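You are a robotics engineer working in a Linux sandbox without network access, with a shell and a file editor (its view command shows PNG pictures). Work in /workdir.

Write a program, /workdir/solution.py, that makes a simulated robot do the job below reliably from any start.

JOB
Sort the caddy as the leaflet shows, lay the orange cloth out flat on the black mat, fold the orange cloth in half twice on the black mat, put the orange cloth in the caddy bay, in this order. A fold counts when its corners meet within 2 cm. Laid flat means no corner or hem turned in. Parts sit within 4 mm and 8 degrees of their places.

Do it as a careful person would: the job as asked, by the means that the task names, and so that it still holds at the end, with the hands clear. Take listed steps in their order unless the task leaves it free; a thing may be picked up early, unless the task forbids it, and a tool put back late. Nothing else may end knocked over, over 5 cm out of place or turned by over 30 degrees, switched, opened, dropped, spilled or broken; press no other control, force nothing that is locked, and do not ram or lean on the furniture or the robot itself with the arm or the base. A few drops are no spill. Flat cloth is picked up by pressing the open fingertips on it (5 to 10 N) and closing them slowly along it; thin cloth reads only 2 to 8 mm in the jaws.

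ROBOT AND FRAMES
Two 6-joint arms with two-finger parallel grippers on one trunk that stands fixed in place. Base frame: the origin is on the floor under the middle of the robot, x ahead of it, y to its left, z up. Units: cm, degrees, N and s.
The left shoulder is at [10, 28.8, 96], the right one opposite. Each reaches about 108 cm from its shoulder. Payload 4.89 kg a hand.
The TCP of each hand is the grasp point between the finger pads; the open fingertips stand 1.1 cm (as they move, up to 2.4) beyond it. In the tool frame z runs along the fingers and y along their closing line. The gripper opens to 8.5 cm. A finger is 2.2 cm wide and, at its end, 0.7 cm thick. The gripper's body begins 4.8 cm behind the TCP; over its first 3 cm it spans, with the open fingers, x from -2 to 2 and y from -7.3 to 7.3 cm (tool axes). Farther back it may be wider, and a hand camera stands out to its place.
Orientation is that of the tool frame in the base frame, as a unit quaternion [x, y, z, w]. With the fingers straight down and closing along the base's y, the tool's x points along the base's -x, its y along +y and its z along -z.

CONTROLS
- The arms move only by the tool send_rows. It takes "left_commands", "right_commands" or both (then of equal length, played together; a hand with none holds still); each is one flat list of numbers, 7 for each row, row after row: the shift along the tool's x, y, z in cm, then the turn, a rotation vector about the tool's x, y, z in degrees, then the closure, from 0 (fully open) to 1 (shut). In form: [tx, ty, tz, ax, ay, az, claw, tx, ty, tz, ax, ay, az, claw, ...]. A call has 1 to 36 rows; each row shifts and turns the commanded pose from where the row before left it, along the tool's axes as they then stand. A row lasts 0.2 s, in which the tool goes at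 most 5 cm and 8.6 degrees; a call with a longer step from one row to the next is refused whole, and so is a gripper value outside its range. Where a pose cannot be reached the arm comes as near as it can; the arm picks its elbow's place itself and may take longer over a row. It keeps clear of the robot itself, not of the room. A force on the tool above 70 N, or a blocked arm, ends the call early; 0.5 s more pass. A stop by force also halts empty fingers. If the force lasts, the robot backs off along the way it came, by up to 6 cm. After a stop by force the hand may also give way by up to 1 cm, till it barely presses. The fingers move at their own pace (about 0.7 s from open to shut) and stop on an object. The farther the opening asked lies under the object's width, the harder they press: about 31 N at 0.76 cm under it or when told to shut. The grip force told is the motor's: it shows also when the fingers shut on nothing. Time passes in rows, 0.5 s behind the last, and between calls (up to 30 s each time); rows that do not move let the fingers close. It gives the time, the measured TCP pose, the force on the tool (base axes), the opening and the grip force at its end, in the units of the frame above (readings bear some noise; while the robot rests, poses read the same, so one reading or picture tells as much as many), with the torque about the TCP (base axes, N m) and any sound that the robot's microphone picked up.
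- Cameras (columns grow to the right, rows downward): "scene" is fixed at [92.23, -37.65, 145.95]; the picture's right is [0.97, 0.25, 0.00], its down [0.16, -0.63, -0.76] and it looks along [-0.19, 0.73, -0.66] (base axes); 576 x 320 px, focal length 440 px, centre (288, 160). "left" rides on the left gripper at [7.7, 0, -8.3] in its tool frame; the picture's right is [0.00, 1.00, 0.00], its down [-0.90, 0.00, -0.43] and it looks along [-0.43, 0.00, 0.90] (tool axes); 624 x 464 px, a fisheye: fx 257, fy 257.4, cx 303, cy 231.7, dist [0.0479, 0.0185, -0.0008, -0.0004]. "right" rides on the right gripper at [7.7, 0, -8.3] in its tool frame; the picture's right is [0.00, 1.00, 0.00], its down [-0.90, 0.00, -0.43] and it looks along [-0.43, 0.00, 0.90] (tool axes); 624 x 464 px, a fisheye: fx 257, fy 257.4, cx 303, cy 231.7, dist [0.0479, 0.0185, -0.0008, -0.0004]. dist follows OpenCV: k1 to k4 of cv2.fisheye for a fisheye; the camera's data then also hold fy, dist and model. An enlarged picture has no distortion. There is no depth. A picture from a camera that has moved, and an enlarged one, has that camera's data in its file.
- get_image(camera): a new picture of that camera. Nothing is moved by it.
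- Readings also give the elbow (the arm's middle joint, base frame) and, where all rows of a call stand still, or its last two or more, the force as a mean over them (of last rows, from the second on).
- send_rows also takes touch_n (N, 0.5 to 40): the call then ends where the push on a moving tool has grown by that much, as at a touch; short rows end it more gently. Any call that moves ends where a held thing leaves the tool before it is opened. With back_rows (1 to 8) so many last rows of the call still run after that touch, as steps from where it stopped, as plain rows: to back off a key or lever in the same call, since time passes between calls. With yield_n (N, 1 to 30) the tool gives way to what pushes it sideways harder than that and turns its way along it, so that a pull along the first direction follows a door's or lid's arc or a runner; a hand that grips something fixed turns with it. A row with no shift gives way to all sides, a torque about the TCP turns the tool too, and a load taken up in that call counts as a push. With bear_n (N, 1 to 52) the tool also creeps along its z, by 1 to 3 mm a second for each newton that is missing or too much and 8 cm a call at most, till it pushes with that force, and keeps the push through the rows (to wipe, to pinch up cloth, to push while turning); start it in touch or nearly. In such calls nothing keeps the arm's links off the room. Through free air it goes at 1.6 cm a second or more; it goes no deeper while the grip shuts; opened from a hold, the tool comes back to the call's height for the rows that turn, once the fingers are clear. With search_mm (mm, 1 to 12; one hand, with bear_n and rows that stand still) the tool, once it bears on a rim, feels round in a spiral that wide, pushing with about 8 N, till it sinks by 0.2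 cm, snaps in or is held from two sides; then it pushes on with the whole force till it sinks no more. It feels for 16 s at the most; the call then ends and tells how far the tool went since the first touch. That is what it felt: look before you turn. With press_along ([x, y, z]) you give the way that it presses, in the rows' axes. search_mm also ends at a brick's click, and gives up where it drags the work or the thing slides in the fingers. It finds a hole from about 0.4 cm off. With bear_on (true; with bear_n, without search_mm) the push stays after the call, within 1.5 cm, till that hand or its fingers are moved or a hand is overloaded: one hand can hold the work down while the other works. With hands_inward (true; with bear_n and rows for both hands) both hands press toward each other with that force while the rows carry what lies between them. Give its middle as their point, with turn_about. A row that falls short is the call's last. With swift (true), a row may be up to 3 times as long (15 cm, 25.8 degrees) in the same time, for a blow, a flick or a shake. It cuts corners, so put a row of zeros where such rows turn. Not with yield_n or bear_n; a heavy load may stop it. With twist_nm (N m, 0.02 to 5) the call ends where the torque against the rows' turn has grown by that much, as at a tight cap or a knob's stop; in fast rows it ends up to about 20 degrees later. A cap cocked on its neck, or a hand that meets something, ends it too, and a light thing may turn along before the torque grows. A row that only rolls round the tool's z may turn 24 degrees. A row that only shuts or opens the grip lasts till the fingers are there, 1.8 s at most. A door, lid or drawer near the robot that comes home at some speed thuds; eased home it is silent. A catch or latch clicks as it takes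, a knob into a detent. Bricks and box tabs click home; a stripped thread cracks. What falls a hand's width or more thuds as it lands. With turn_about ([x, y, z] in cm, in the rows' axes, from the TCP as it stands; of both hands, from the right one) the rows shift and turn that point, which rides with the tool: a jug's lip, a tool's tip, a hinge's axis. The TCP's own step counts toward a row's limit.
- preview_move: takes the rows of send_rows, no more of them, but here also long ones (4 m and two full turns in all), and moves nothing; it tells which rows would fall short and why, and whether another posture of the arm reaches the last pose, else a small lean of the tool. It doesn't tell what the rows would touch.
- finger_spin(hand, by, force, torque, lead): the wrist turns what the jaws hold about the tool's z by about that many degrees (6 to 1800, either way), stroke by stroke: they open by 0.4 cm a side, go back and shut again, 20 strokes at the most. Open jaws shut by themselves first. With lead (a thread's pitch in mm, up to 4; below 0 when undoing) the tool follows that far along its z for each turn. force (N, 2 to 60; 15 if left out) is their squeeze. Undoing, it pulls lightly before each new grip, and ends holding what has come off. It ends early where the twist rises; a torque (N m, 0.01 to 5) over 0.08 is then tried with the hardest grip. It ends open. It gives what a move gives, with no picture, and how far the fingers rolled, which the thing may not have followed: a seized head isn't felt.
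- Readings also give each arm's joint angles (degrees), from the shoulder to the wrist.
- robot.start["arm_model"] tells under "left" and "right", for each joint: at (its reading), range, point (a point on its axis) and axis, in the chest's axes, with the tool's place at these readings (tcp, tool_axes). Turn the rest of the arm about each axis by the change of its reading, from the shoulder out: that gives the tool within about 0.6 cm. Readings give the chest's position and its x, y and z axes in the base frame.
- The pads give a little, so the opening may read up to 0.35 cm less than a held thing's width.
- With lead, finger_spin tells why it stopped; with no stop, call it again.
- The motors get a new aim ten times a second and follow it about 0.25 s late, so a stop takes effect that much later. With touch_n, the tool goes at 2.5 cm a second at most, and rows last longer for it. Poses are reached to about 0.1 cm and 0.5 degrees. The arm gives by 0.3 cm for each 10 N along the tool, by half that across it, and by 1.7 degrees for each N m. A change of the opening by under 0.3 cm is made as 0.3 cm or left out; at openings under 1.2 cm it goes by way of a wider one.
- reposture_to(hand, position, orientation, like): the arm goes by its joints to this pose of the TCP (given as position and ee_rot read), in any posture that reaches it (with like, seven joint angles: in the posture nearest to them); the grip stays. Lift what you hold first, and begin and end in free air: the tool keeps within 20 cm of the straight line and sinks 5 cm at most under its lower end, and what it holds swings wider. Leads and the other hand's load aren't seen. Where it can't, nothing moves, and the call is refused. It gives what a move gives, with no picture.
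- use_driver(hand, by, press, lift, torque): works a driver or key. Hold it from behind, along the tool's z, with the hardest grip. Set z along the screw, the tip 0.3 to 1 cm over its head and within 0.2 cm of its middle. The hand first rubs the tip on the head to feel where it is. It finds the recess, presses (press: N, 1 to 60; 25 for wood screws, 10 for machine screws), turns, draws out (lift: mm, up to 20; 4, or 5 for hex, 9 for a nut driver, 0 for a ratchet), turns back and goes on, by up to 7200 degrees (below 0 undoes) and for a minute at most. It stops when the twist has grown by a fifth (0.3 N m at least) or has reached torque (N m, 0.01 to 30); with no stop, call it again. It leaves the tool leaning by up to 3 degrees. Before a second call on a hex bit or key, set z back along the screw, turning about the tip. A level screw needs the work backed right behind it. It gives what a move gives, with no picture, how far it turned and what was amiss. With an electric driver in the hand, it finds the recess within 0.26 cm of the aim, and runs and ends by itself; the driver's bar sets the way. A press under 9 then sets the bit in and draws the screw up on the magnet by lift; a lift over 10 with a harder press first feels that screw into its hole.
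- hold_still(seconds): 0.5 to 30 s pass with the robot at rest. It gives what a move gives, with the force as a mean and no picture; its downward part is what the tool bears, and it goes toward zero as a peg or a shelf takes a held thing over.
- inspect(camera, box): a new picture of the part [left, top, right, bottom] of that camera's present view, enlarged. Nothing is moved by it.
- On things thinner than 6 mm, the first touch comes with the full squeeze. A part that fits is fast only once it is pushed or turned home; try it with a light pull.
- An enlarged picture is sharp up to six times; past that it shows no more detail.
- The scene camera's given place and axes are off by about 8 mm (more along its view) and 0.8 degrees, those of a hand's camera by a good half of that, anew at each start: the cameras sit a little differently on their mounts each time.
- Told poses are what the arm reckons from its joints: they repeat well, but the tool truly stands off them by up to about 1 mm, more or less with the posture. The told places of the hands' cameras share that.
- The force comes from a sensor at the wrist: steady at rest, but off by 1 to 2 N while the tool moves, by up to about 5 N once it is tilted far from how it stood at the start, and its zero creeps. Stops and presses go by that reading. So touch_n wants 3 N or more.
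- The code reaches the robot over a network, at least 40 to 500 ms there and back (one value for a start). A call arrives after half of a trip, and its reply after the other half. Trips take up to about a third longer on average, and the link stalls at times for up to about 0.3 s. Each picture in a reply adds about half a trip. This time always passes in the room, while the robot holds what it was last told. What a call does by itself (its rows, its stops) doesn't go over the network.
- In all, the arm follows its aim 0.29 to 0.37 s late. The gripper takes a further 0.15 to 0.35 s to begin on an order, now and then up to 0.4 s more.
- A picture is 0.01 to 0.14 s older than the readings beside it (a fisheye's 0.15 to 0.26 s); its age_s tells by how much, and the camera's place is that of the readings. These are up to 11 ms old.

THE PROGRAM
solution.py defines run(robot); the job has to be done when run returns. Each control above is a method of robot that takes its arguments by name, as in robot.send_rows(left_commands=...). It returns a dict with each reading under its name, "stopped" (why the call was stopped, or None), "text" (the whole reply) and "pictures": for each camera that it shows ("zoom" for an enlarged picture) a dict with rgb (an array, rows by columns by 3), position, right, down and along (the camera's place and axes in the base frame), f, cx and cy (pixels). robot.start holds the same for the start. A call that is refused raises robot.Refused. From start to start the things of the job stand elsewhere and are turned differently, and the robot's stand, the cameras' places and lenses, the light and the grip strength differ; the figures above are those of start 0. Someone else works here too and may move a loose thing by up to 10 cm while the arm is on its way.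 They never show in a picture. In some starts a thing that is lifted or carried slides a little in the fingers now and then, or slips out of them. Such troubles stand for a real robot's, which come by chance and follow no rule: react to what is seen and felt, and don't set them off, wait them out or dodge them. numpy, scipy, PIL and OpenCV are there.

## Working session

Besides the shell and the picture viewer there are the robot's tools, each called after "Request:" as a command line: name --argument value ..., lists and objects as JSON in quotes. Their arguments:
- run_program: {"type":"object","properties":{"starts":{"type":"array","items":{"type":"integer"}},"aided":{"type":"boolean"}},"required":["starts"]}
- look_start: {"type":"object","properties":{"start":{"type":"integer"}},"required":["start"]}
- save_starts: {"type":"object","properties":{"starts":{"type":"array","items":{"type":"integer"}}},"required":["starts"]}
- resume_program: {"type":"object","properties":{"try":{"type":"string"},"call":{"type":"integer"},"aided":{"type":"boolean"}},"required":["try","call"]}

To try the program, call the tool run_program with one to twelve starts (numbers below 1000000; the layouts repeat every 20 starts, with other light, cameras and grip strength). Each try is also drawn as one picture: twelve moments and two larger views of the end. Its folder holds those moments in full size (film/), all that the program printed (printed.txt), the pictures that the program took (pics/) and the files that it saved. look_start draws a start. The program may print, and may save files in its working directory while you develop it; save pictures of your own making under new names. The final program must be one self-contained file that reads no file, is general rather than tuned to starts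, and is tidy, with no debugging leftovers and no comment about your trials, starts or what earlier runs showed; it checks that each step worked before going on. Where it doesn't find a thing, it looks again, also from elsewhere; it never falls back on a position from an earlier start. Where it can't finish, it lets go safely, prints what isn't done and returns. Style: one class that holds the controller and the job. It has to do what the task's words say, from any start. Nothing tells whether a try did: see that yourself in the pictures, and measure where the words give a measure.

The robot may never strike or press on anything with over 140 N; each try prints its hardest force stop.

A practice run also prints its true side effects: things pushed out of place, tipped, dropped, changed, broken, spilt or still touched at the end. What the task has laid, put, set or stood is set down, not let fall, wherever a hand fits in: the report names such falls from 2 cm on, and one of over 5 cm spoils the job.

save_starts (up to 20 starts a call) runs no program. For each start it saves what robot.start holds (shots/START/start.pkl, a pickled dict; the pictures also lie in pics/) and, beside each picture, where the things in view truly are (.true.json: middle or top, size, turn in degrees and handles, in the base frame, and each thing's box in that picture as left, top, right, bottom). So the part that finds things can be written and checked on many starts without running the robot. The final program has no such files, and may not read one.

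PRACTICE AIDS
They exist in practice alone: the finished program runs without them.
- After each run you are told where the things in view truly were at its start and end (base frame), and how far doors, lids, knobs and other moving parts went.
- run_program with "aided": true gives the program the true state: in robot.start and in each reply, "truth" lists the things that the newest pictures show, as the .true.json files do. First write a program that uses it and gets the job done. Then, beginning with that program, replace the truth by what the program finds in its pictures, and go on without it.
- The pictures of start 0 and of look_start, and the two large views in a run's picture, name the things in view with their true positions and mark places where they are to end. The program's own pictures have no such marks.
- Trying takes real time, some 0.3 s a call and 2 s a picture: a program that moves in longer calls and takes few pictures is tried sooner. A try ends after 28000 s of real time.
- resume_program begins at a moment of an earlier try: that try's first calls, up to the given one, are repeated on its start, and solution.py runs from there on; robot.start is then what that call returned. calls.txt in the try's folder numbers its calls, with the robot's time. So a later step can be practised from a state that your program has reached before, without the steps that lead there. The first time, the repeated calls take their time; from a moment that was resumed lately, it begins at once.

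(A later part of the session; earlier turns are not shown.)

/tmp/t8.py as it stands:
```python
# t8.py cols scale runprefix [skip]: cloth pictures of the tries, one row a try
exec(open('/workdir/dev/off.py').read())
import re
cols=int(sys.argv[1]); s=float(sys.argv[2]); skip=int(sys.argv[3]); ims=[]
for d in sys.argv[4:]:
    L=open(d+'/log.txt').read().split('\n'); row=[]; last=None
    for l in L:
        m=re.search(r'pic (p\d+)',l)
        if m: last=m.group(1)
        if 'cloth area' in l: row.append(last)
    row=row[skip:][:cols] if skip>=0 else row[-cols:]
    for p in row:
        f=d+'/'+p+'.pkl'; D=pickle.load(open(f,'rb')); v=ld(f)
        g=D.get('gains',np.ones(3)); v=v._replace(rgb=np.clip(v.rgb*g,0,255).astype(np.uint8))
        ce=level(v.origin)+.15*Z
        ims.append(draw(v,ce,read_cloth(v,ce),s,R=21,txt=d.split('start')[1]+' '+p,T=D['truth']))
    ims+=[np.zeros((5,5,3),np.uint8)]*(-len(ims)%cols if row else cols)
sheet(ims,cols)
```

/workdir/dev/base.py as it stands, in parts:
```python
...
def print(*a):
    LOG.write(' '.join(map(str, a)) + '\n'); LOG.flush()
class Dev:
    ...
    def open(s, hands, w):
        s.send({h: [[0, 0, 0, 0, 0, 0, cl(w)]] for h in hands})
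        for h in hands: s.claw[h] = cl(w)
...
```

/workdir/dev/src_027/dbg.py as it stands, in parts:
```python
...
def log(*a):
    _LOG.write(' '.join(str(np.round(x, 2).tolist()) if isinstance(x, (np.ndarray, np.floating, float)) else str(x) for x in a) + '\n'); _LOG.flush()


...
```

View /workdir/v/m.png

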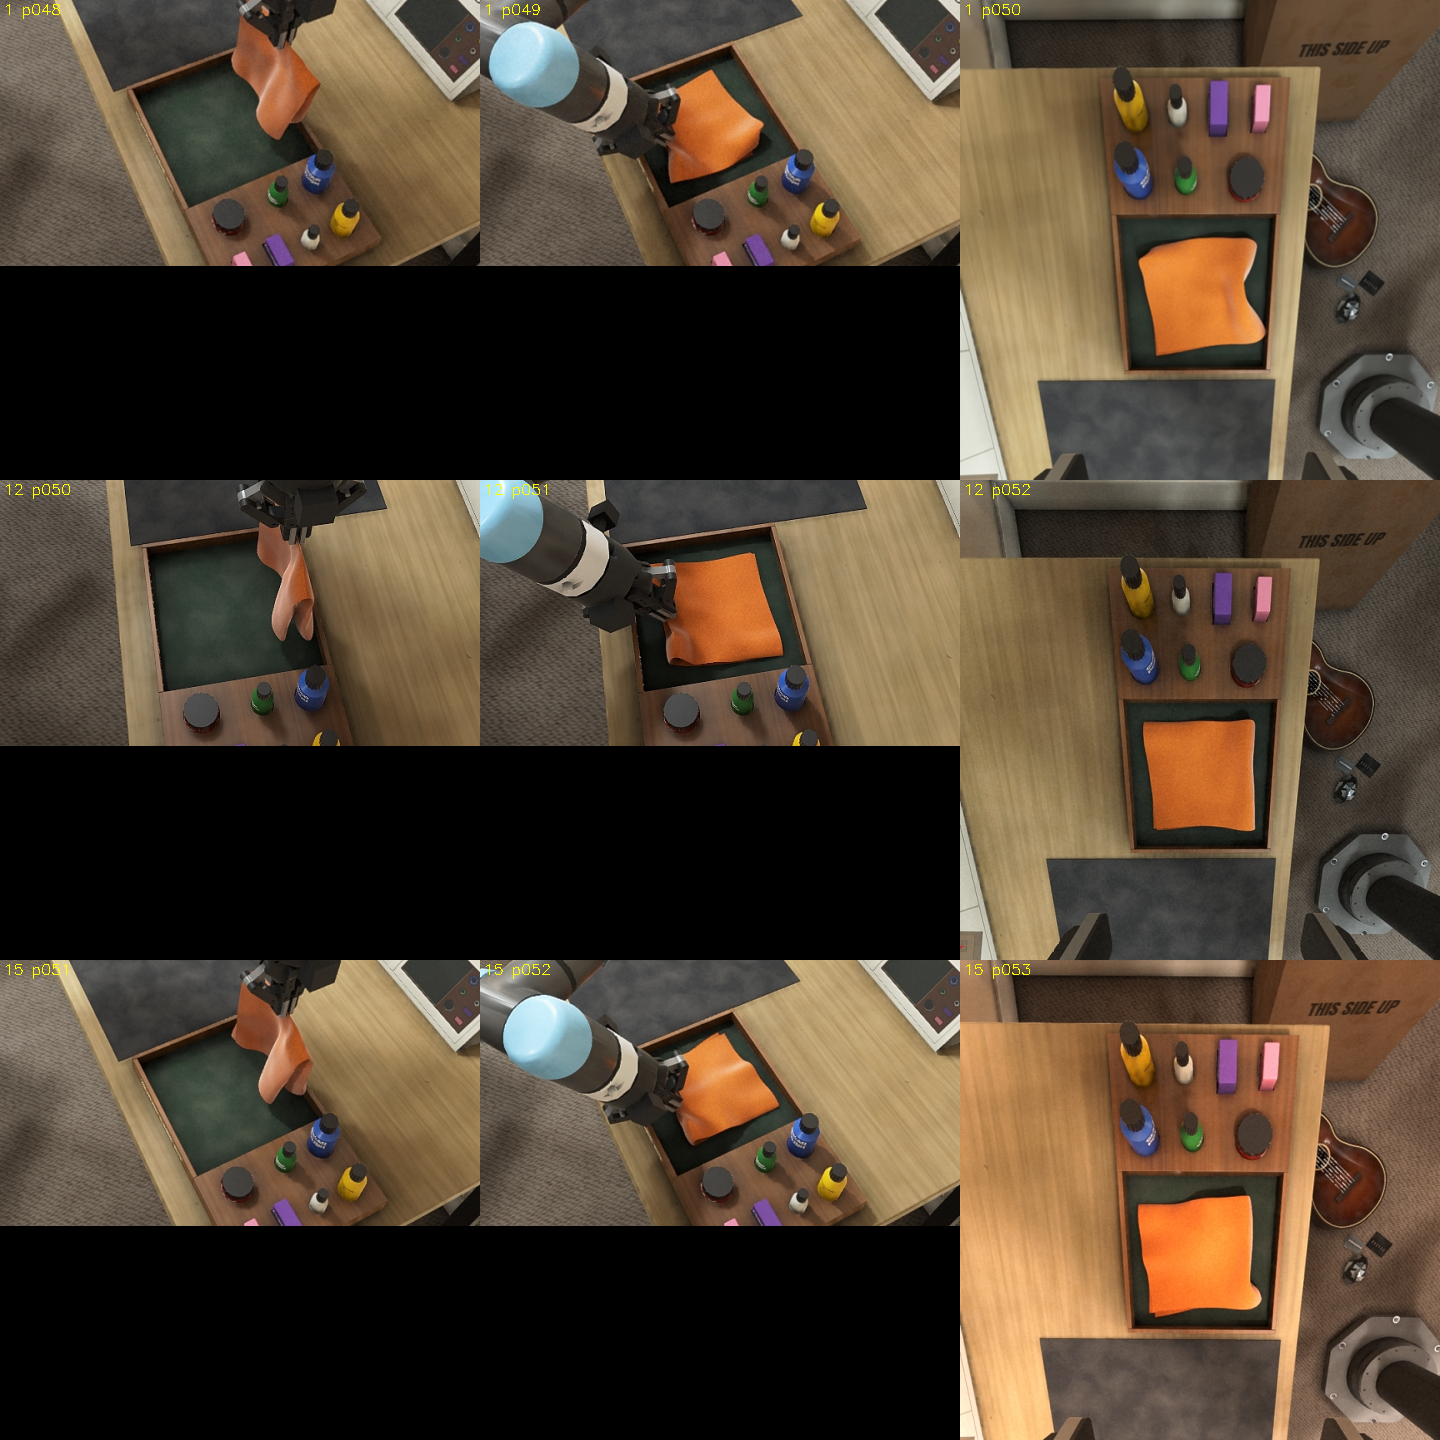

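```bash
cd /workdir; n=$(grep -B3 "down 0 0 1.91" runs/029_start14/log.txt | grep -o "#[0-9]*" | tail -1); grep -B8 -A2 "down 0 0 1.91" runs/029_start14/log.txt | grep "#"; sed -n '207,226p' runs/029_start14/calls.txt | cut -c1-170; python3 - <<'EOF'
import re,glob,numpy as np
np.set_printoptions(precision=2,suppress=True)
for d in sorted(glob.glob('/workdir/runs/029_*')):
    L=[l.strip() for l in open(d+'/log.txt')]
    for name in ('pink','purple'):
        i=[k for k,l in enumerate(L) if l.startswith(name+' eraser')]
        if not i: continue
        i=i[0]; S=L[i:i+30]
        g=lambda key:[l for l in S if l.startswith(key)][0]
        vec=lambda l:np.array(eval(re.search(r'\[.*?\]',l).group(0)))
        tr=vec([l for l in L[:i] if l.startswith('true '+name)][-1]); care=vec([l for l in L[:i] if l.startswith('true care')][-1])
        print(d[-7:],name,'part err',(vec(g('part'))-tr)[:2],'hole-care',(vec(g('hole'))-care)[:2],g('grip')[5:].split('] ')[1][:12],g('held')[4:],g('down')[9:13])
EOF
```

```text
  #214 pic p041 left
  #217 pic p042 left
  #240 pic p043 left
207 310.9 s send_rows
208 311.0 s inspect
209 314.8 s send_rows
210 315.8 s send_rows
211 315.9 s inspect
212 318.5 s send_rows
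213 319.4 s send_rows
214 319.5 s inspect
215 321.4 s send_rows
216 322.4 s send_rows
217 322.4 s inspect
218 332.2 s send_rows
219 333.7 s send_rows
220 335.3 s send_rows
221 336.2 s send_rows
222 337.2 s send_rows
223 338.1 s send_rows
224 340.2 s send_rows
225 341.8 s send_rows
226 344.8 s send_rows
_start1 pink part err [0.   0.02] hole-care [12.81 -6.71] -179.99 26.0  [-0.05, 0.1, -0.0] 1.4 27.2 0.08
_start1 purple part err [0.   0.05] hole-care [12.77 -2.3 ] -89.99 26.0   [0.07, -0.05, 0.14] 3.32 30.4 0.1 
start10 pink part err [-0.06 -0.04] hole-care [12.74 -6.73] 179.98 26.0   [-0.02, 0.01, 0.01] 1.39 21.4 0.08
start10 purple part err [-0.08 -0.01] hole-care [12.72 -2.34] -90.01 26.0   [-0.07, 0.01, 0.06] 3.37 24.2 0.09
start11 pink part err [-0.07 -0.04] hole-care [12.78 -6.81] -180.0 26.0   [0.01, 0.03, 0.03] 1.4 26.8 2.22
start11 purple part err [-0.04 -0.06] hole-care [12.74 -2.42] -90.0 26.0 -  [0.01, 0.01, 0.09] 3.31 29.5 0.11
start12 pink part err [-0.02 -0.06] hole-care [12.83 -6.76] -180.0 26.0   [0.0, -0.02, 0.03] 1.36 44.0 2.09
start12 purple part err [-0.02 -0.02] hole-care [12.78 -2.38] -89.98 26.0   [0.02, 0.01, 0.06] 3.28 41.2 0.11
start13 pink part err [ 0.03 -0.04] hole-care [12.97 -6.89] -180.0 26.0   [-0.01, 0.01, 0.02] 1.45 17.4 0.11
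start13 purple part err [ 0.03 -0.04] hole-care [12.9  -2.45] -90.0 26.0 -  [-0.05, -0.02, 0.12] 3.36 23.4 0.11
start14 pink part err [ 0.01 -0.13] hole-care [12.79 -6.84] -179.99 26.0  [-0.01, 0.06, -0.09] 1.41 25.5 0.1 
start14 purple part err [-0.03 -0.08] hole-care [12.77 -2.44] -90.0 26.0 0  [0.0, 0.0, -0.02] 3.33 34.6 1.91
start15 pink part err [-0.04 -0.01] hole-care [12.86 -6.84] -179.98 26.0  [0.0, -0.07, -0.01] 1.4 23.9 0.11
start15 purple part err [-0.07  0.  ] hole-care [12.83 -2.43] -90.04 26.0   [-0.02, -0.01, 0.12] 3.31 32.3 2.08
_start2 pink part err [-0.03  0.02] hole-care [12.76 -6.73] -179.98 26.0  [-0.02, 0.02, 0.0] 1.4 18.5 0.12
_start2 purple part err [-0.05  0.01] hole-care [12.8  -2.32] -89.98 26.0   [0.04, -0.07, 0.08] 3.31 26.3 0.09
_start3 pink part err [ 0.12 -0.07] hole-care [12.94 -6.87] -180.0 26.0   [0.0, -0.03, -0.07] 1.41 25.7 2.07
_start3 purple part err [ 0.12 -0.1 ] hole-care [12.91 -2.42] -89.98 26.0   [-0.01, -0.01, 0.01] 3.27 35.2 0.1 
```

```bash
cd /workdir; grep "true cloth" runs/029_start3/log.txt | tail -6 | cut -c16-; python3 /tmp/t8.py 6 6 -1 runs/029_start3 runs/029_start12
```

```text
 [[-13.6, 13.0, 0.5], [-14.5, -14.4, 0.4], [13.5, -14.8, 0.4], [13.7, 13.0, 0.4]] 1.0 0.6
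 [[-3.2, 13.5, 0.7], [-3.8, -14.4, 0.4], [-0.6, -15.4, 0.4], [-2.7, 12.2, 0.5]] 0.53 1.8
 [[-3.4, 6.3, 0.7], [-3.6, -21.4, 0.1], [-0.4, -22.4, -0.5], [-3.0, 5.1, 0.5]] 0.54 1.6
 [[-3.3, 7.4, 0.6], [-3.3, 6.6, 0.7], [-0.3, 7.1, 1.0], [-2.9, 6.1, 0.4]] 0.28 2.2
 [[-3.5, -8.3, 0.6], [-3.5, -9.1, 0.7], [-0.6, -8.6, 1.0], [-3.1, -9.6, 0.4]] 0.28 2.2
 [[21.5, -0.0, 0.9], [23.0, 0.2, 0.9], [23.7, 2.9, 1.3], [23.8, 0.0, 0.9]] 0.26 3.3
```

View /workdir/v/m.png

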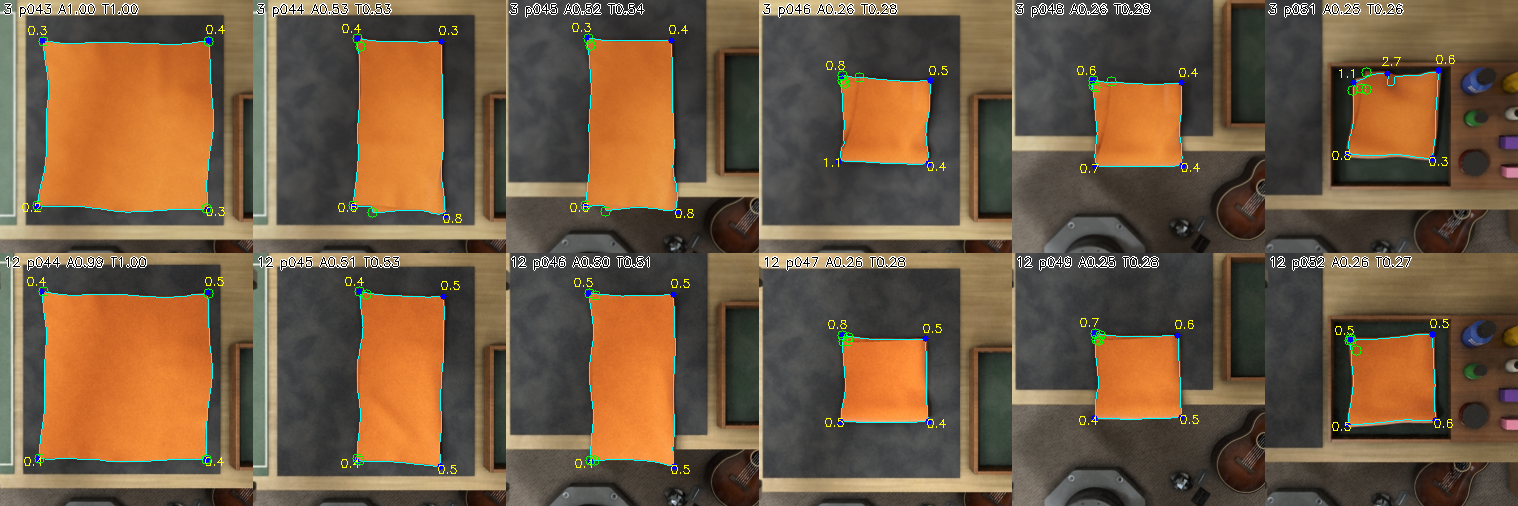

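```bash
cd /workdir; ls; wc -l src/*; cat src/00_head.py src/10_geom.py
```

```text
__pycache__
dev
mk.sh
pics
runs
shots
solution.py
src
start0
v
   57 src/00_head.py
  237 src/10_geom.py
   94 src/20_clothsee.py
  182 src/30_ctrl.py
   51 src/40_survey.py
  229 src/50_sort.py
  293 src/60_cloth.py
   35 src/dbg.py
 1178 total
"""Sorts the care-kit caddy, then lays out, folds and stows the orange cloth.

Once the black mat is found, all places are in the mat's frame: the origin in the middle
of its top, x to the right along the table's edge, y away from the robot, z up. Lengths
are in cm and angles in degrees.
"""
import itertools
from collections import namedtuple
from functools import partial

import cv2
import numpy as np
from scipy import ndimage, optimize
from scipy.spatial.transform import Rotation

X, Y, Z = np.eye(3)
HANDS = ('left', 'right')
FULL_OPENING = 8.53

MAT_SIZE = (33.0, 35.0)
BAY_SIZE = (18.8, 18.8)
BAY_FLOOR = 0.5
CADDY_TOP = 2.4
BLOCK_LENGTH = 12.0
HOLE_DEPTH = 2.0
HOLE_PLAY = 0.2
CADDY_WALL = 0.7
TABLE_TOP = -0.2
CLOTH_SIDE = 27.7

# A corner of the cloth is pressed this far inside its tip, and the cloth trails this far behind.
PRESS_INSET = 1.8
TRAIL = 24.0
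# Where the pressed spots go: a long sweep onto the mat, the far ends of the room for smoothing,
# and their places when the cloth lies square on the mat with its near hem in the right arm's reach.
SWEEP = np.array([[14, 11, 0], [-2, 11, 0], [-11, 7, 0], [-14, -2, 0], [-12.6, -13.6, 0]])
STATIONS = np.array([[-22, -16.3, 0], [9, -16.3, 0], [11.5, 16.5, 0], [-22, 16.5, 0]])
SQUARE = np.array([[-12.6, -13.8, 0], [12.6, -13.8, 0], [12.6, 11.4, 0], [-12.6, 11.4, 0]])

View = namedtuple('View', 'rgb origin axes focal centre dist')
Cloth = namedtuple('Cloth', 'edge middle area corners')
Box = namedtuple('Box', 'middle along width length bulge')
Corner = namedtuple('Corner', 'place inward flaw')
# size: (diameter,) or (length, width); rim: the height at which that outline shows from above;
# lid: from above it shows only a dull lid, and the colour given is the lid's.
Part = namedtuple('Part', 'name size height rim hue saturation brightness lid', defaults=[False])

# In the leaflet's order. The leaflet gives each part the hole of its own shape.
PARTS = (
    Part('yellow bottle', (2.7,), 7.8, 5.5, (36, 62), (0.68, 1.0), 70),
    Part('blue bottle', (3.2,), 8.8, 6.3, (205, 240), (0.42, 1.0), 50),
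    Part('white bottle', (1.9,), 5.8, 3.8, (0, 360), (0.0, 0.24), 125),
    Part('green bottle', (2.3,), 6.8, 4.5, (95, 150), (0.42, 1.0), 45),
    Part('red pot', (3.8,), 3.6, 3.5, (0, 360), (0.0, 0.26), 20, lid=True),
    Part('pink eraser', (3.0, 1.5), 4.0, 3.8, (320, 358), (0.2, 0.55), 110),
    Part('purple eraser', (3.6, 1.8), 4.0, 3.8, (255, 300), (0.35, 1.0), 55),
)


# ---------------------------------------------------------------- geometry

def unit(vector):
    return vector / np.linalg.norm(vector, axis=-1, keepdims=True)


def level(vector):
    """The vector without its upward part."""
    return np.asarray(vector, float) * [1, 1, 0]


def span(vector):
    """Length of the vector as seen from above."""
    return np.linalg.norm(np.asarray(vector)[..., :2], axis=-1)


def heading(vector):
    return np.degrees(np.arctan2(vector[1], vector[0]))


def wrap(angle, period=360):
    return (angle + period / 2) % period - period / 2


def spin(angle):
    """Turn about the upright."""
    return Rotation.from_euler('z', angle, degrees=True).as_matrix()


def attitude(yaw, pitch=0.0, roll=0.0):
    """Tool axes: fingers down and closing across yaw, swung along it by pitch, across by roll."""
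    swing = Rotation.from_euler('ZYX', [yaw, -pitch, roll], degrees=True).as_matrix()
    return swing @ np.diag([-1.0, 1.0, -1.0])


def finger_length(opening):
    """How far the fingertips stand beyond the TCP."""
    return np.sqrt(5.75 ** 2 - (3.7 - (FULL_OPENING - opening) / 2) ** 2) - 3.3


def tcp_over(tip, axes, opening=0.0):
    """The TCP that puts the fingertips' middle over tip and their lowest edge at its height."""
    rise = 1.1 * abs(axes[2, 0]) + (opening / 2 + 0.7) * abs(axes[2, 1])
    return tip - axes[:, 2] * finger_length(opening) + rise * Z


def outside(points, middle, yaw, size):
    """How far points lie outside a circle or rectangle, as seen from above."""
    offset = (points - middle) @ spin(yaw)
    if len(size) == 1:
        return span(offset) - size[0] / 2
    return (np.abs(offset[..., :2]) - np.array(size) / 2).max(-1)


def hand_shape(opening):
    """Points on the fingers, the gripper's body and the camera, in the tool's frame."""
    fingers = [(x, side * (opening / 2 + share * (0.8 + 0.46 * back)), finger_length(opening) - back)
               for back in np.linspace(0, 5.1, 9) for x in (-1.2, 0, 1.2)
               for share in (0, 0.5, 1) for side in (-1, 1)]
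    body = itertools.product((-2, 0, 2), np.linspace(-1, 1, 11) * (4.5 + opening / 3), (-4.8, -7.8))
    camera = itertools.product((4, 7, 10), (-2.5, 0, 2.5), (-6, -10))
    return np.array([*fingers, *body, *camera])


def outline(size, count=96):
    """Points and normals round a circle (diameter,) or a rectangle (length, width)."""
    if len(size) == 1:
        angles = np.linspace(0, 2 * np.pi, count, endpoint=False)
        normals = np.c_[np.cos(angles), np.sin(angles), 0 * angles]
        return normals * size[0] / 2, normals
    half = np.r_[size, 0] / 2
    normals = np.repeat([X, Y, -X, -Y], count // 4, axis=0)
    along = np.tile(np.linspace(-0.92, 0.92, count // 4), 4)[:, None]
    return (normals + np.cross(Z, normals) * along) * half, normals


# ---------------------------------------------------------------- pictures

def bend(view, angle):
    """Distance from the picture's centre, in focal lengths, of a ray this far off the axis."""
    if view.dist is None:
        return np.tan(np.minimum(angle, 1.5))
    return angle * np.polyval([*view.dist[::-1], 1], angle ** 2)


def project(view, points):
    local = (points - view.origin) @ view.axes
    radius = span(local) + 1e-9
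    scale = bend(view, np.arctan2(radius, local[..., 2])) / radius
    return local[..., :2] * scale[..., None] * view.focal + view.centre


def rays(view, pixels):
    offset = (np.asarray(pixels, float) - view.centre) / view.focal
    radius = span(offset) + 1e-9
    table = np.linspace(0, 1.45, 2000)
    angle = np.interp(radius, bend(view, table), table)
    across = offset * (np.sin(angle) / radius)[..., None]
    return np.concatenate([across, np.cos(angle)[..., None]], -1) @ view.axes.T


def on_plane(view, pixels, height):
    """Where the pixels' rays meet a level plane."""
    way = rays(view, pixels)
    return view.origin + way * ((height - view.origin[2]) / way[..., 2])[..., None]


def plan(view, centre, reach, scale):
    """The view redrawn on the level plane through centre, and the place of each pixel."""
    steps = np.arange(-round(reach * scale), round(reach * scale) + 1) / scale
    xs, ys = np.meshgrid(steps, steps)
    places = centre + np.dstack([xs, ys, 0 * xs])
    pixels = project(view, places).astype(np.float32)
    shrink = view.focal[0] / np.linalg.norm(centre - view.origin) / scale
    rgb = cv2.GaussianBlur(view.rgb, (0, 0), shrink / 2) if shrink > 1.3 else view.rgb
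    return cv2.remap(rgb, pixels[..., 0], pixels[..., 1], cv2.INTER_LINEAR), places


def edge_field(rgb, floor):
    """Edges as complex numbers: twice the normal's angle, and a strength that saturates."""
    logs = cv2.GaussianBlur(np.log(rgb + np.float32(15)), (0, 0), 1.0)
    slope = cv2.Sobel(logs, -1, 1, 0) / 8 + 1j * cv2.Sobel(logs, -1, 0, 1) / 8
    field = (slope ** 2).mean(2)
    strength = np.sqrt(np.abs(field)) + 1e-9
    return field / strength / (strength + floor) * ndimage.minimum_filter(rgb.any(2), 7)


def match_outline(view, centre, size, reach, scale, yaws=(0.0,), allowed=None, floor=0.02):
    """Best fit of a level outline within reach of centre: its middle, yaw and score (0 to 1).

    allowed(rgb, places) may tell where the middle can lie.
    """
    rim = np.linalg.norm(size) / 2 + 4 / scale
    rgb, places = plan(view, centre, reach + rim, scale)
    field = edge_field(rgb, floor)
    free = span(places - centre) <= reach
    if allowed is not None:
        free &= allowed(rgb, places)
    points, normals = outline(size)
    mid = int(rim * scale)

    def turned(yaw):
        turn = spin(yaw).T
        return (points @ turn)[:, 1::-1] * scale, (normals @ turn @ [1, -1j, 0]) ** 2 / len(points)

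    best = (-np.inf, 0, 0, 0)
    for yaw in yaws:
        cells, weights = turned(yaw)
        kernel = np.zeros((2 * mid + 1,) * 2, complex)
        np.add.at(kernel, tuple(np.round(cells + mid).astype(int).T), weights)
        score = cv2.filter2D(field.real, -1, kernel.real) - cv2.filter2D(field.imag, -1, kernel.imag)
        score = np.where(free, score, -1)
        best = max(best, (score.max(), *np.unravel_index(score.argmax(), score.shape), yaw))
    if best[0] <= 0:
        return centre, 0.0, 0.0

    def misfit(guess):
        cells, weights = turned(guess[2])
        return -(ndimage.map_coordinates(field, (cells + guess[:2]).T, order=1) @ weights).real

    start = np.array(best[1:], float)
    fit = optimize.minimize(misfit, start, method='Nelder-Mead', options={
        'initial_simplex': np.vstack([start, start + np.eye(3)]), 'xatol': 0.03, 'fatol': 1e-3})
    row, column, yaw = fit.x
    return places[0, 0] + np.array([column, row, 0]) / scale, yaw * (len(size) > 1), -fit.fun


def remount(view, error):
    """The view with its camera shifted by error[:3] and turned by error[3:], in its own axes."""
    turn = Rotation.from_rotvec(error[3:], degrees=True).as_matrix()
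    return view._replace(origin=view.origin + view.axes @ error[:3], axes=view.axes @ turn)


def has_colour(rgb, part):
    hue, saturation, brightness = cv2.split(cv2.cvtColor(cv2.blur(rgb, (3, 3)).astype(np.float32), cv2.COLOR_RGB2HSV))
    return (((hue - part.hue[0]) % 360 <= part.hue[1] - part.hue[0]) & (brightness >= part.brightness)
            & (saturation >= part.saturation[0]) & (saturation <= part.saturation[1]))


def may_stand(part, rgb, places):
    """Where in a plan the colours allow a part's middle to be."""
    across = part.size[-1] / span(places[0, 1] - places[0, 0])
    if part.lid:
        return ndimage.uniform_filter(has_colour(rgb, part), round(0.65 * across), float) > 0.8
    return cv2.distanceTransform(np.uint8(~has_colour(rgb, part)), cv2.DIST_L2, 5) < across / 2


def largest_patch(mask):
    labels, count = ndimage.label(mask)
    return labels == 1 + np.bincount(labels.ravel(), minlength=2)[1:].argmax()


def is_black(rgb, places):
    """Where a plan at one pixel a cm is black far and wide."""
    dark = (rgb.max(2) < 110) & (np.ptp(rgb, axis=2) < 25) & rgb.any(2)
    return ndimage.uniform_filter(dark.astype(float), 20) > 0.85


def trace_edge(view, points, normals, reach):
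    """The sharpest step from dark to light along each normal: its place, and whether it is clear."""
    offsets = np.arange(-reach, reach, 0.03)
    pixels = project(view, points[:, None] + normals[:, None] * offsets[:, None]).astype(np.float32)
    red = cv2.remap(view.rgb[..., 0].astype(np.float32), pixels[..., 0], pixels[..., 1], cv2.INTER_LINEAR)
    rise = ndimage.gaussian_filter1d(red, 3, axis=1, order=1)
    peak = (rise / ndimage.uniform_filter1d(red + 10, 15, axis=1)).argmax(1)
    near = np.abs(np.arange(len(offsets)) - peak[:, None]) < 8
    rise *= near
    weights = np.maximum(rise - 0.5 * rise.max(1, keepdims=True), 0) + 1e-9
    found = points + normals * (weights @ offsets / weights.sum(1))[:, None]
    return found, (rise.max(1) > 3) & ((red + ~near).min(1) > 0)


def fit_mat(views):
    """Fits the mat's edges in all views: the camera's error on its mount, the mat's middle and yaw."""
    normals = outline(MAT_SIZE)[1]
    guess = np.r_[np.zeros(10), MAT_SIZE]

    def misfit(guess, traces):
        gaps = []
        for view, (pixels, clear) in zip(views, traces):
            points = (on_plane(remount(view, guess[:6]), pixels, guess[8]) - guess[6:9]) @ spin(guess[9])
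            gaps.append(((points - outline(guess[10:])[0]) * normals).sum(1)[clear])
        return np.concatenate([*gaps, 0.02 * guess[:6]])

    for reach, tolerance in ((1.7, 0.4), (1.0, 0.1), (0.6, 0.03)):
        traces = []
        for view in views:
            moved, turn = remount(view, guess[:6]), spin(guess[9]).T
            found, clear = trace_edge(moved, outline(guess[10:])[0] @ turn + guess[6:9], normals @ turn, reach)
            traces.append((project(moved, found), clear))
        fit = optimize.least_squares(misfit, guess, loss='cauchy', f_scale=tolerance, args=(traces,))
        guess = fit.x
    if len(fit.fun) < 150 or np.median(np.abs(fit.fun)) > 0.08:
        raise RuntimeError('the edges of the black mat were not seen clearly')
    return guess[:6], guess[6:9], guess[9]
```

```bash
cd /workdir; cat src/20_clothsee.py src/30_ctrl.py
```

```text
# ---------------------------------------------------------------- reading the cloth

def cloth_mask(rgb, on_mat, on_caddy):
    """The orange patch. Its sheen and shade count too, the more freely the less wood is about."""
    red, green, blue = cv2.split(cv2.blur(rgb, (3, 3)) + np.float32(4))
    vivid = (red > 2.5 * blue) & (red > 1.15 * green) & (green > 1.5 * blue) & (red > 90)
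    core = largest_patch(ndimage.binary_opening(vivid, iterations=3))
    light = red / np.median(red[core]) if core.any() else 0 * red
    tint = np.where(on_mat, 1.1, np.where(light > 0.97, 1.21, 1.32))
    pale = (red > 1.5 * blue) & (red > tint * green) & (light > 0.55) & ~on_caddy
    mask = ndimage.binary_opening(vivid & (light > 0.75) | pale)
    mask = ndimage.binary_propagation(core & mask, mask=mask)
    closed = cv2.morphologyEx(mask.astype(np.uint8), cv2.MORPH_CLOSE, np.ones((5, 5), np.uint8))
    return ndimage.binary_fill_holes(closed)


def fit_line(points):
    """A point on the line through the points, its direction from first to last, and their scatter."""
    middle = points.mean(0)
    _, spread, ways = np.linalg.svd(points - middle, full_matrices=False)
    return middle, ways[0] * np.sign(ways[0] @ (points[-1] - points[0])), spread[1] / np.sqrt(len(points))


def read_cloth(view, centre, on_caddy):
    """The cloth's edge (anticlockwise, a point every 2 mm) and the corners on it, or None."""
    scale = 8
    rgb, places = plan(view, centre, 32, scale)
    mask = cloth_mask(rgb, outside(places, 0, 0, MAT_SIZE) < -0.3, on_caddy(places))
    if mask.sum() < 60 * scale ** 2:
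        return None
    cells = max(cv2.findContours(mask.astype(np.uint8), cv2.RETR_EXTERNAL, cv2.CHAIN_APPROX_NONE)[0], key=len)
    cells = cells[::int(np.sign(cv2.contourArea(cells, oriented=True))), 0]
    ring = ndimage.gaussian_filter1d(places[cells[:, 1], cells[:, 0]], 1.2, axis=0, mode='wrap')
    walked = np.cumsum(span(ring - np.roll(ring, 1, 0)))
    edge = np.column_stack([np.interp(np.arange(0, walked[-1], 0.2), walked, line, period=walked[-1])
                            for line in ring.T])

    shade = np.log(rgb[..., 1:].sum(2) + 10.0)
    creases = np.abs(ndimage.gaussian_laplace(shade, 0.22 * scale)) * scale ** 2
    inner = ndimage.binary_erosion(mask, iterations=round(0.7 * scale))
    ahead, behind = np.roll(edge, -8, 0) - edge, edge - np.roll(edge, 8, 0)
    turning = wrap(heading(ahead.T) - heading(behind.T))
    corners = []
    for index in np.flatnonzero((turning > 42) & (turning == ndimage.maximum_filter1d(turning, 15, mode='wrap'))):
        (a, into, first), (b, out, second) = (fit_line(edge.take(index + steps, 0, mode='wrap'))
                                              for steps in (np.arange(-17, -2), np.arange(3, 18)))
        angle = 180 - wrap(heading(out) - heading(into))
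        if not 35 < angle < 140:
            continue
        place, inward = a + into * np.cross(b - a, out)[2] / np.cross(into, out)[2], unit(out - into)
        zone = inner & (span(places - place - 3.2 * inward) < 3.2)
        rough = np.sqrt(np.mean(creases[zone] ** 2)) if zone.any() else 2.0
        blunt = span(place - edge[index])
        flaw = rough + 4 * (first + second) + max(0, abs(angle - 88) - 12) / 30 + max(0, blunt - 0.35)
        corners.append(Corner(place if blunt < 0.7 else edge[index], inward, flaw))
    return Cloth(edge, places[mask].mean(0), mask.sum() / scale ** 2, corners)


def find_square(cloth):
    """The corners, anticlockwise from the near left one, if the cloth lies flat; else None."""
    corners = sorted((corner for corner in cloth.corners if corner.flaw < 1.1),
                     key=lambda corner: heading(corner.place - cloth.middle))
    if len(corners) != 4 or cloth.area < 0.96 * CLOTH_SIDE ** 2:
        return None
    places = np.array([corner.place for corner in corners])
    return corners if span(places - np.roll(places, 1, 0)).min() > CLOTH_SIDE - 1.0 else None


def press_spot(corner):
    return level(corner.place + PRESS_INSET * corner.inward)


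def fit_box(cloth):
    """The rectangle that a folded cloth fills, and how far its edge strays out of or into it."""
    yaw = wrap(cv2.minAreaRect(cloth.edge[:, :2].astype(np.float32))[2], 90)
    offsets = ((cloth.edge - cloth.middle) @ spin(yaw))[:, :2]
    half = np.abs(offsets).max(0)
    sides = np.array([[np.median(offsets[(sign * offsets[:, k] > 0) & (np.abs(offsets[:, 1 - k]) < 0.7 * half[1 - k]), k])
                       for k in (0, 1)] for sign in (-1, 1)])
    middle, size = level(cloth.middle) + spin(yaw) @ np.r_[sides.mean(0), 0], sides[1] - sides[0]
    return Box(middle, spin(yaw) @ Y, *size, np.abs(outside(cloth.edge, middle, yaw, size)).max())


def is_folded(cloth, length):
    """Whether the cloth is a neat rectangle, half a side wide and of this length."""
    box = fit_box(cloth)
    return abs(box.width - CLOTH_SIDE / 2) < 1.1 and abs(box.length - length) < 1.2 and box.bulge < 2.0


def box_corner(cloth, box, side, end):
    """The point of the cloth's edge that reaches farthest into one corner of its box."""
    return cloth.edge[(cloth.edge @ (side * np.cross(box.along, Z) + end * box.along)).argmax()]


class Job:
    """The robot's controller and the job that it does."""

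    def __init__(self, robot):
        self.robot = robot
        self.state = robot.start
        self.arms = robot.start['arm_model']
        self.origin, self.axes = np.zeros(3), np.eye(3)
        self.asked = {hand: self.opening(hand) for hand in HANDS}
        self.mount_error = np.zeros(6)
        self.gains = np.ones(3)
        self.scene_picture = robot.start['pictures']['scene']
        position, axes = self.pose()
        eye = self.to_view(robot.start['pictures']['left'])
        self.eye = eye._replace(origin=(eye.origin - position) @ axes, axes=axes.T @ eye.axes)
        self.table_edge = None
        self.bay = None
        self.bay_yaw = None
        self.holes = {}
        self.places = {}
        self.cloth_place = None
        self.undone = ['sort the caddy', 'lay the cloth flat', 'fold the cloth twice', 'put the cloth in the bay']

    # ------------------------------------------------------------ readings

    def local(self, point):
        return (np.asarray(point, float) - self.origin) @ self.axes

    def pose(self, hand='left'):
        axes = Rotation.from_quat(self.state[hand + '_ee_rot']).as_matrix()
        return self.local(self.state[hand + '_position']), self.axes.T @ axes

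    def opening(self, hand='left'):
        return self.state[hand + '_opening']

    def joints(self, hand, position, axes):
        """Joint angles that reach a pose with the elbow still bent, or None."""
        arm = self.arms[hand]
        used = np.linalg.norm(arm['axis'], axis=1) > 0.5
        rest, limits, points, pivots = (np.array(arm[key])[used] for key in ('at', 'range', 'point', 'axis'))
        chest = np.array(self.state['chest axes']) @ self.axes
        position, axes = chest @ (position - self.local(self.state['chest position'])), chest @ axes
        angles = rest.copy()
        for _ in range(40):
            turns = Rotation.from_rotvec(unit(pivots) * (angles - rest)[:, None], degrees=True).as_matrix()
            turn, shift, lines = np.eye(3), np.zeros(3), []
            for step, point, pivot in zip(turns, points, pivots):
                lines.append((turn @ point + shift, turn @ pivot))
                turn, shift = turn @ step, shift + turn @ (point - step @ point)
            tcp = turn @ arm['tcp'] + shift
            twist = Rotation.from_matrix(axes @ np.array(arm['tool_axes']) @ turn.T).as_rotvec()
            miss = np.r_[position - tcp, 20 * twist]
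            if np.linalg.norm(miss) < 0.05:
                angles[-1] = wrap(angles[-1])
                free = np.minimum(angles - limits[:, 0], limits[:, 1] - angles)
                return angles if free.min() > 5 and free[2] > 14 else None
            anchors, ways = np.moveaxis(lines, 1, 0)
            jacobian = np.vstack([np.cross(ways, tcp - anchors).T, 20 * ways.T])
            change = np.degrees(jacobian.T @ np.linalg.solve(jacobian @ jacobian.T + np.eye(6), miss))
            angles += change * min(1, 20 / np.abs(change).max())
        return None

    # ------------------------------------------------------------ motion

    def send(self, rows, **options):
        """Plays rows {hand: [(shift, turn, opening)]}; False if they were stopped."""
        for first in range(0, max(map(len, rows.values())), 36):
            commands = {
                hand + '_commands': [
                    float(number) for shift, turn, opening in listed[first:first + 36]
                    for number in (*shift, *turn, np.clip(1 - opening / FULL_OPENING, 0, 1))]
                for hand, listed in rows.items()}
            self.state = self.robot.send_rows(**commands, **options)
            if self.state['stopped']:
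                return False
        return True

    def move_hands(self, ways, step=4.0, turn=7.5, **options):
        """Takes hands together through ways {hand: [(position, axes[, opening])]} of one length."""
        poses = {hand: self.pose(hand) for hand in ways}
        rows = {hand: [] for hand in ways}
        for goals in zip(*ways.values()):
            legs = [(goal[0] - poses[hand][0],
                     Rotation.from_matrix(poses[hand][1].T @ goal[1]).as_rotvec(degrees=True))
                    for hand, goal in zip(ways, goals)]
            count = 1 + int(max(max(np.linalg.norm(shift) / step, np.linalg.norm(twist) / turn)
                                for shift, twist in legs))
            for hand, goal, (shift, twist) in zip(ways, goals, legs):
                if len(goal) > 2:
                    self.asked[hand] = goal[2]
                axes = poses[hand][1]
                for _ in range(count):
                    rows[hand].append((shift @ axes / count, twist / count, self.asked[hand]))
                    axes = axes @ Rotation.from_rotvec(twist / count, degrees=True).as_matrix()
                poses[hand] = goal[:2]
        return self.send(rows, **options)

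    def move(self, *way, hand='left', **options):
        return self.move_hands({hand: way}, **options)

    def shift(self, by, hands=('left',), **options):
        return self.move_hands({hand: [(self.pose(hand)[0] + by, self.pose(hand)[1])] for hand in hands},
                               **options)

    def grip(self, *openings, hands=('left',), **options):
        """Steps the fingers through the openings while the arms stand still."""
        self.asked.update(dict.fromkeys(hands, openings[-1]))
        return self.send({hand: [(0 * Z, 0 * Z, opening) for opening in openings] for hand in hands},
                         **options)

    def touch_down(self, depth, hand='left', force=3.0):
        """Lowers a hand by depth at most; True if it met something."""
        return not self.shift(-depth * Z, [hand], step=0.3, touch_n=force)

    def is_at(self, position, hand='left', within=0.8):
        return np.linalg.norm(self.pose(hand)[0] - position) < within

    def travel(self, position, axes, opening=None, hand='left', height=13.0):
        """Goes to a pose by way of a safe height, rolling the wrist the way round that is free."""
        here, held = self.pose(hand)
        angles = self.joints(hand, position, axes)
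        if angles is None:
            raise RuntimeError('a place is out of reach')
        upward = Z - Y / 4 * (hand == 'right')
        start, end = (point + max(0, height - point[2]) * upward for point in (here, position))
        opening = self.asked[hand] if opening is None else opening
        way = [(start, held)] if start[2] > here[2] + 0.5 else []
        roll = angles[-1] - self.state[hand + '_joint angles'][-1]
        if abs(roll) > 120:
            sense = np.dot(self.arms[hand]['axis'][-1], self.arms[hand]['tool_axes'][2])
            way.append(((start + end) / 2, held @ spin(sense * roll / 2), opening))
        self.move(*way, (end, axes, opening), (position, axes), hand=hand)
        if not self.is_at(position, hand):
            self.move((position, axes, opening), hand=hand, step=2)
        if not self.is_at(position, hand):
            log(position, self.pose(hand)[0], self.state['text'])
            raise RuntimeError('an arm did not reach its place')

    def park(self):
        """Takes the right hand back beside the trunk, clear of the left arm."""
        axes = self.axes.T @ attitude(20)
        self.travel(self.local([48, -22, 100]), axes, hand='right', height=self.local([0, 0, 90])[2])

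    # ------------------------------------------------------------ cameras

    def to_view(self, picture, error=np.zeros(6)):
        axes = Rotation.from_matrix(np.column_stack([picture[key] for key in ('right', 'down', 'along')]))
        view = View(picture['rgb'], self.local(picture['position']), self.axes.T @ axes.as_matrix(),
                    np.array([picture['f'], picture.get('fy', picture['f'])]),
                    np.array([picture['cx'], picture['cy']]),
                    picture['dist'] if picture.get('model') == 'fisheye' else None)
        return remount(view, error)

    def look(self, point, radius, camera='left'):
        """An enlarged view of the level square round point."""
        if camera == 'left':
            position, axes = self.pose()
            whole = self.eye._replace(origin=position + axes @ self.eye.origin, axes=axes @ self.eye.axes)
        else:
            whole = self.to_view(self.scene_picture)
        pixels = project(whole, point + outline((2 * radius, 2 * radius))[0])
        limit = np.array(whole.rgb.shape[1::-1])
        low = np.clip(pixels.min(0), 0, limit - 40)
        high = np.clip(pixels.max(0), low + 40, limit)
        picture = self.robot.inspect(camera=camera, box=[int(v) for v in (*low, *high)])['pictures']['zoom']
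        if camera != 'left':
            return self.to_view(picture)
        view = self.to_view(picture, self.mount_error)
        return view._replace(rgb=np.clip(view.rgb * self.gains, 0, 255).astype(np.uint8))

    def look_down(self, point, height, radius, yaw=180.0, pitch=-26):
        """Puts the left camera at a height straight over point and looks at it."""
        for pitch, back in ((pitch, 0), (-18, 0), (-26, 0), (-33, 0), (-33, 3), (-33, 6), (-33, 10)):
            axes = attitude(yaw, pitch)
            position = level(point) + height * Z - axes @ remount(self.eye, self.mount_error).origin - back * X
            if self.joints('left', position, axes) is not None:
                break
        self.travel(position, axes, FULL_OPENING)
        self.grip(FULL_OPENING)
        return self.look(point, radius)
```

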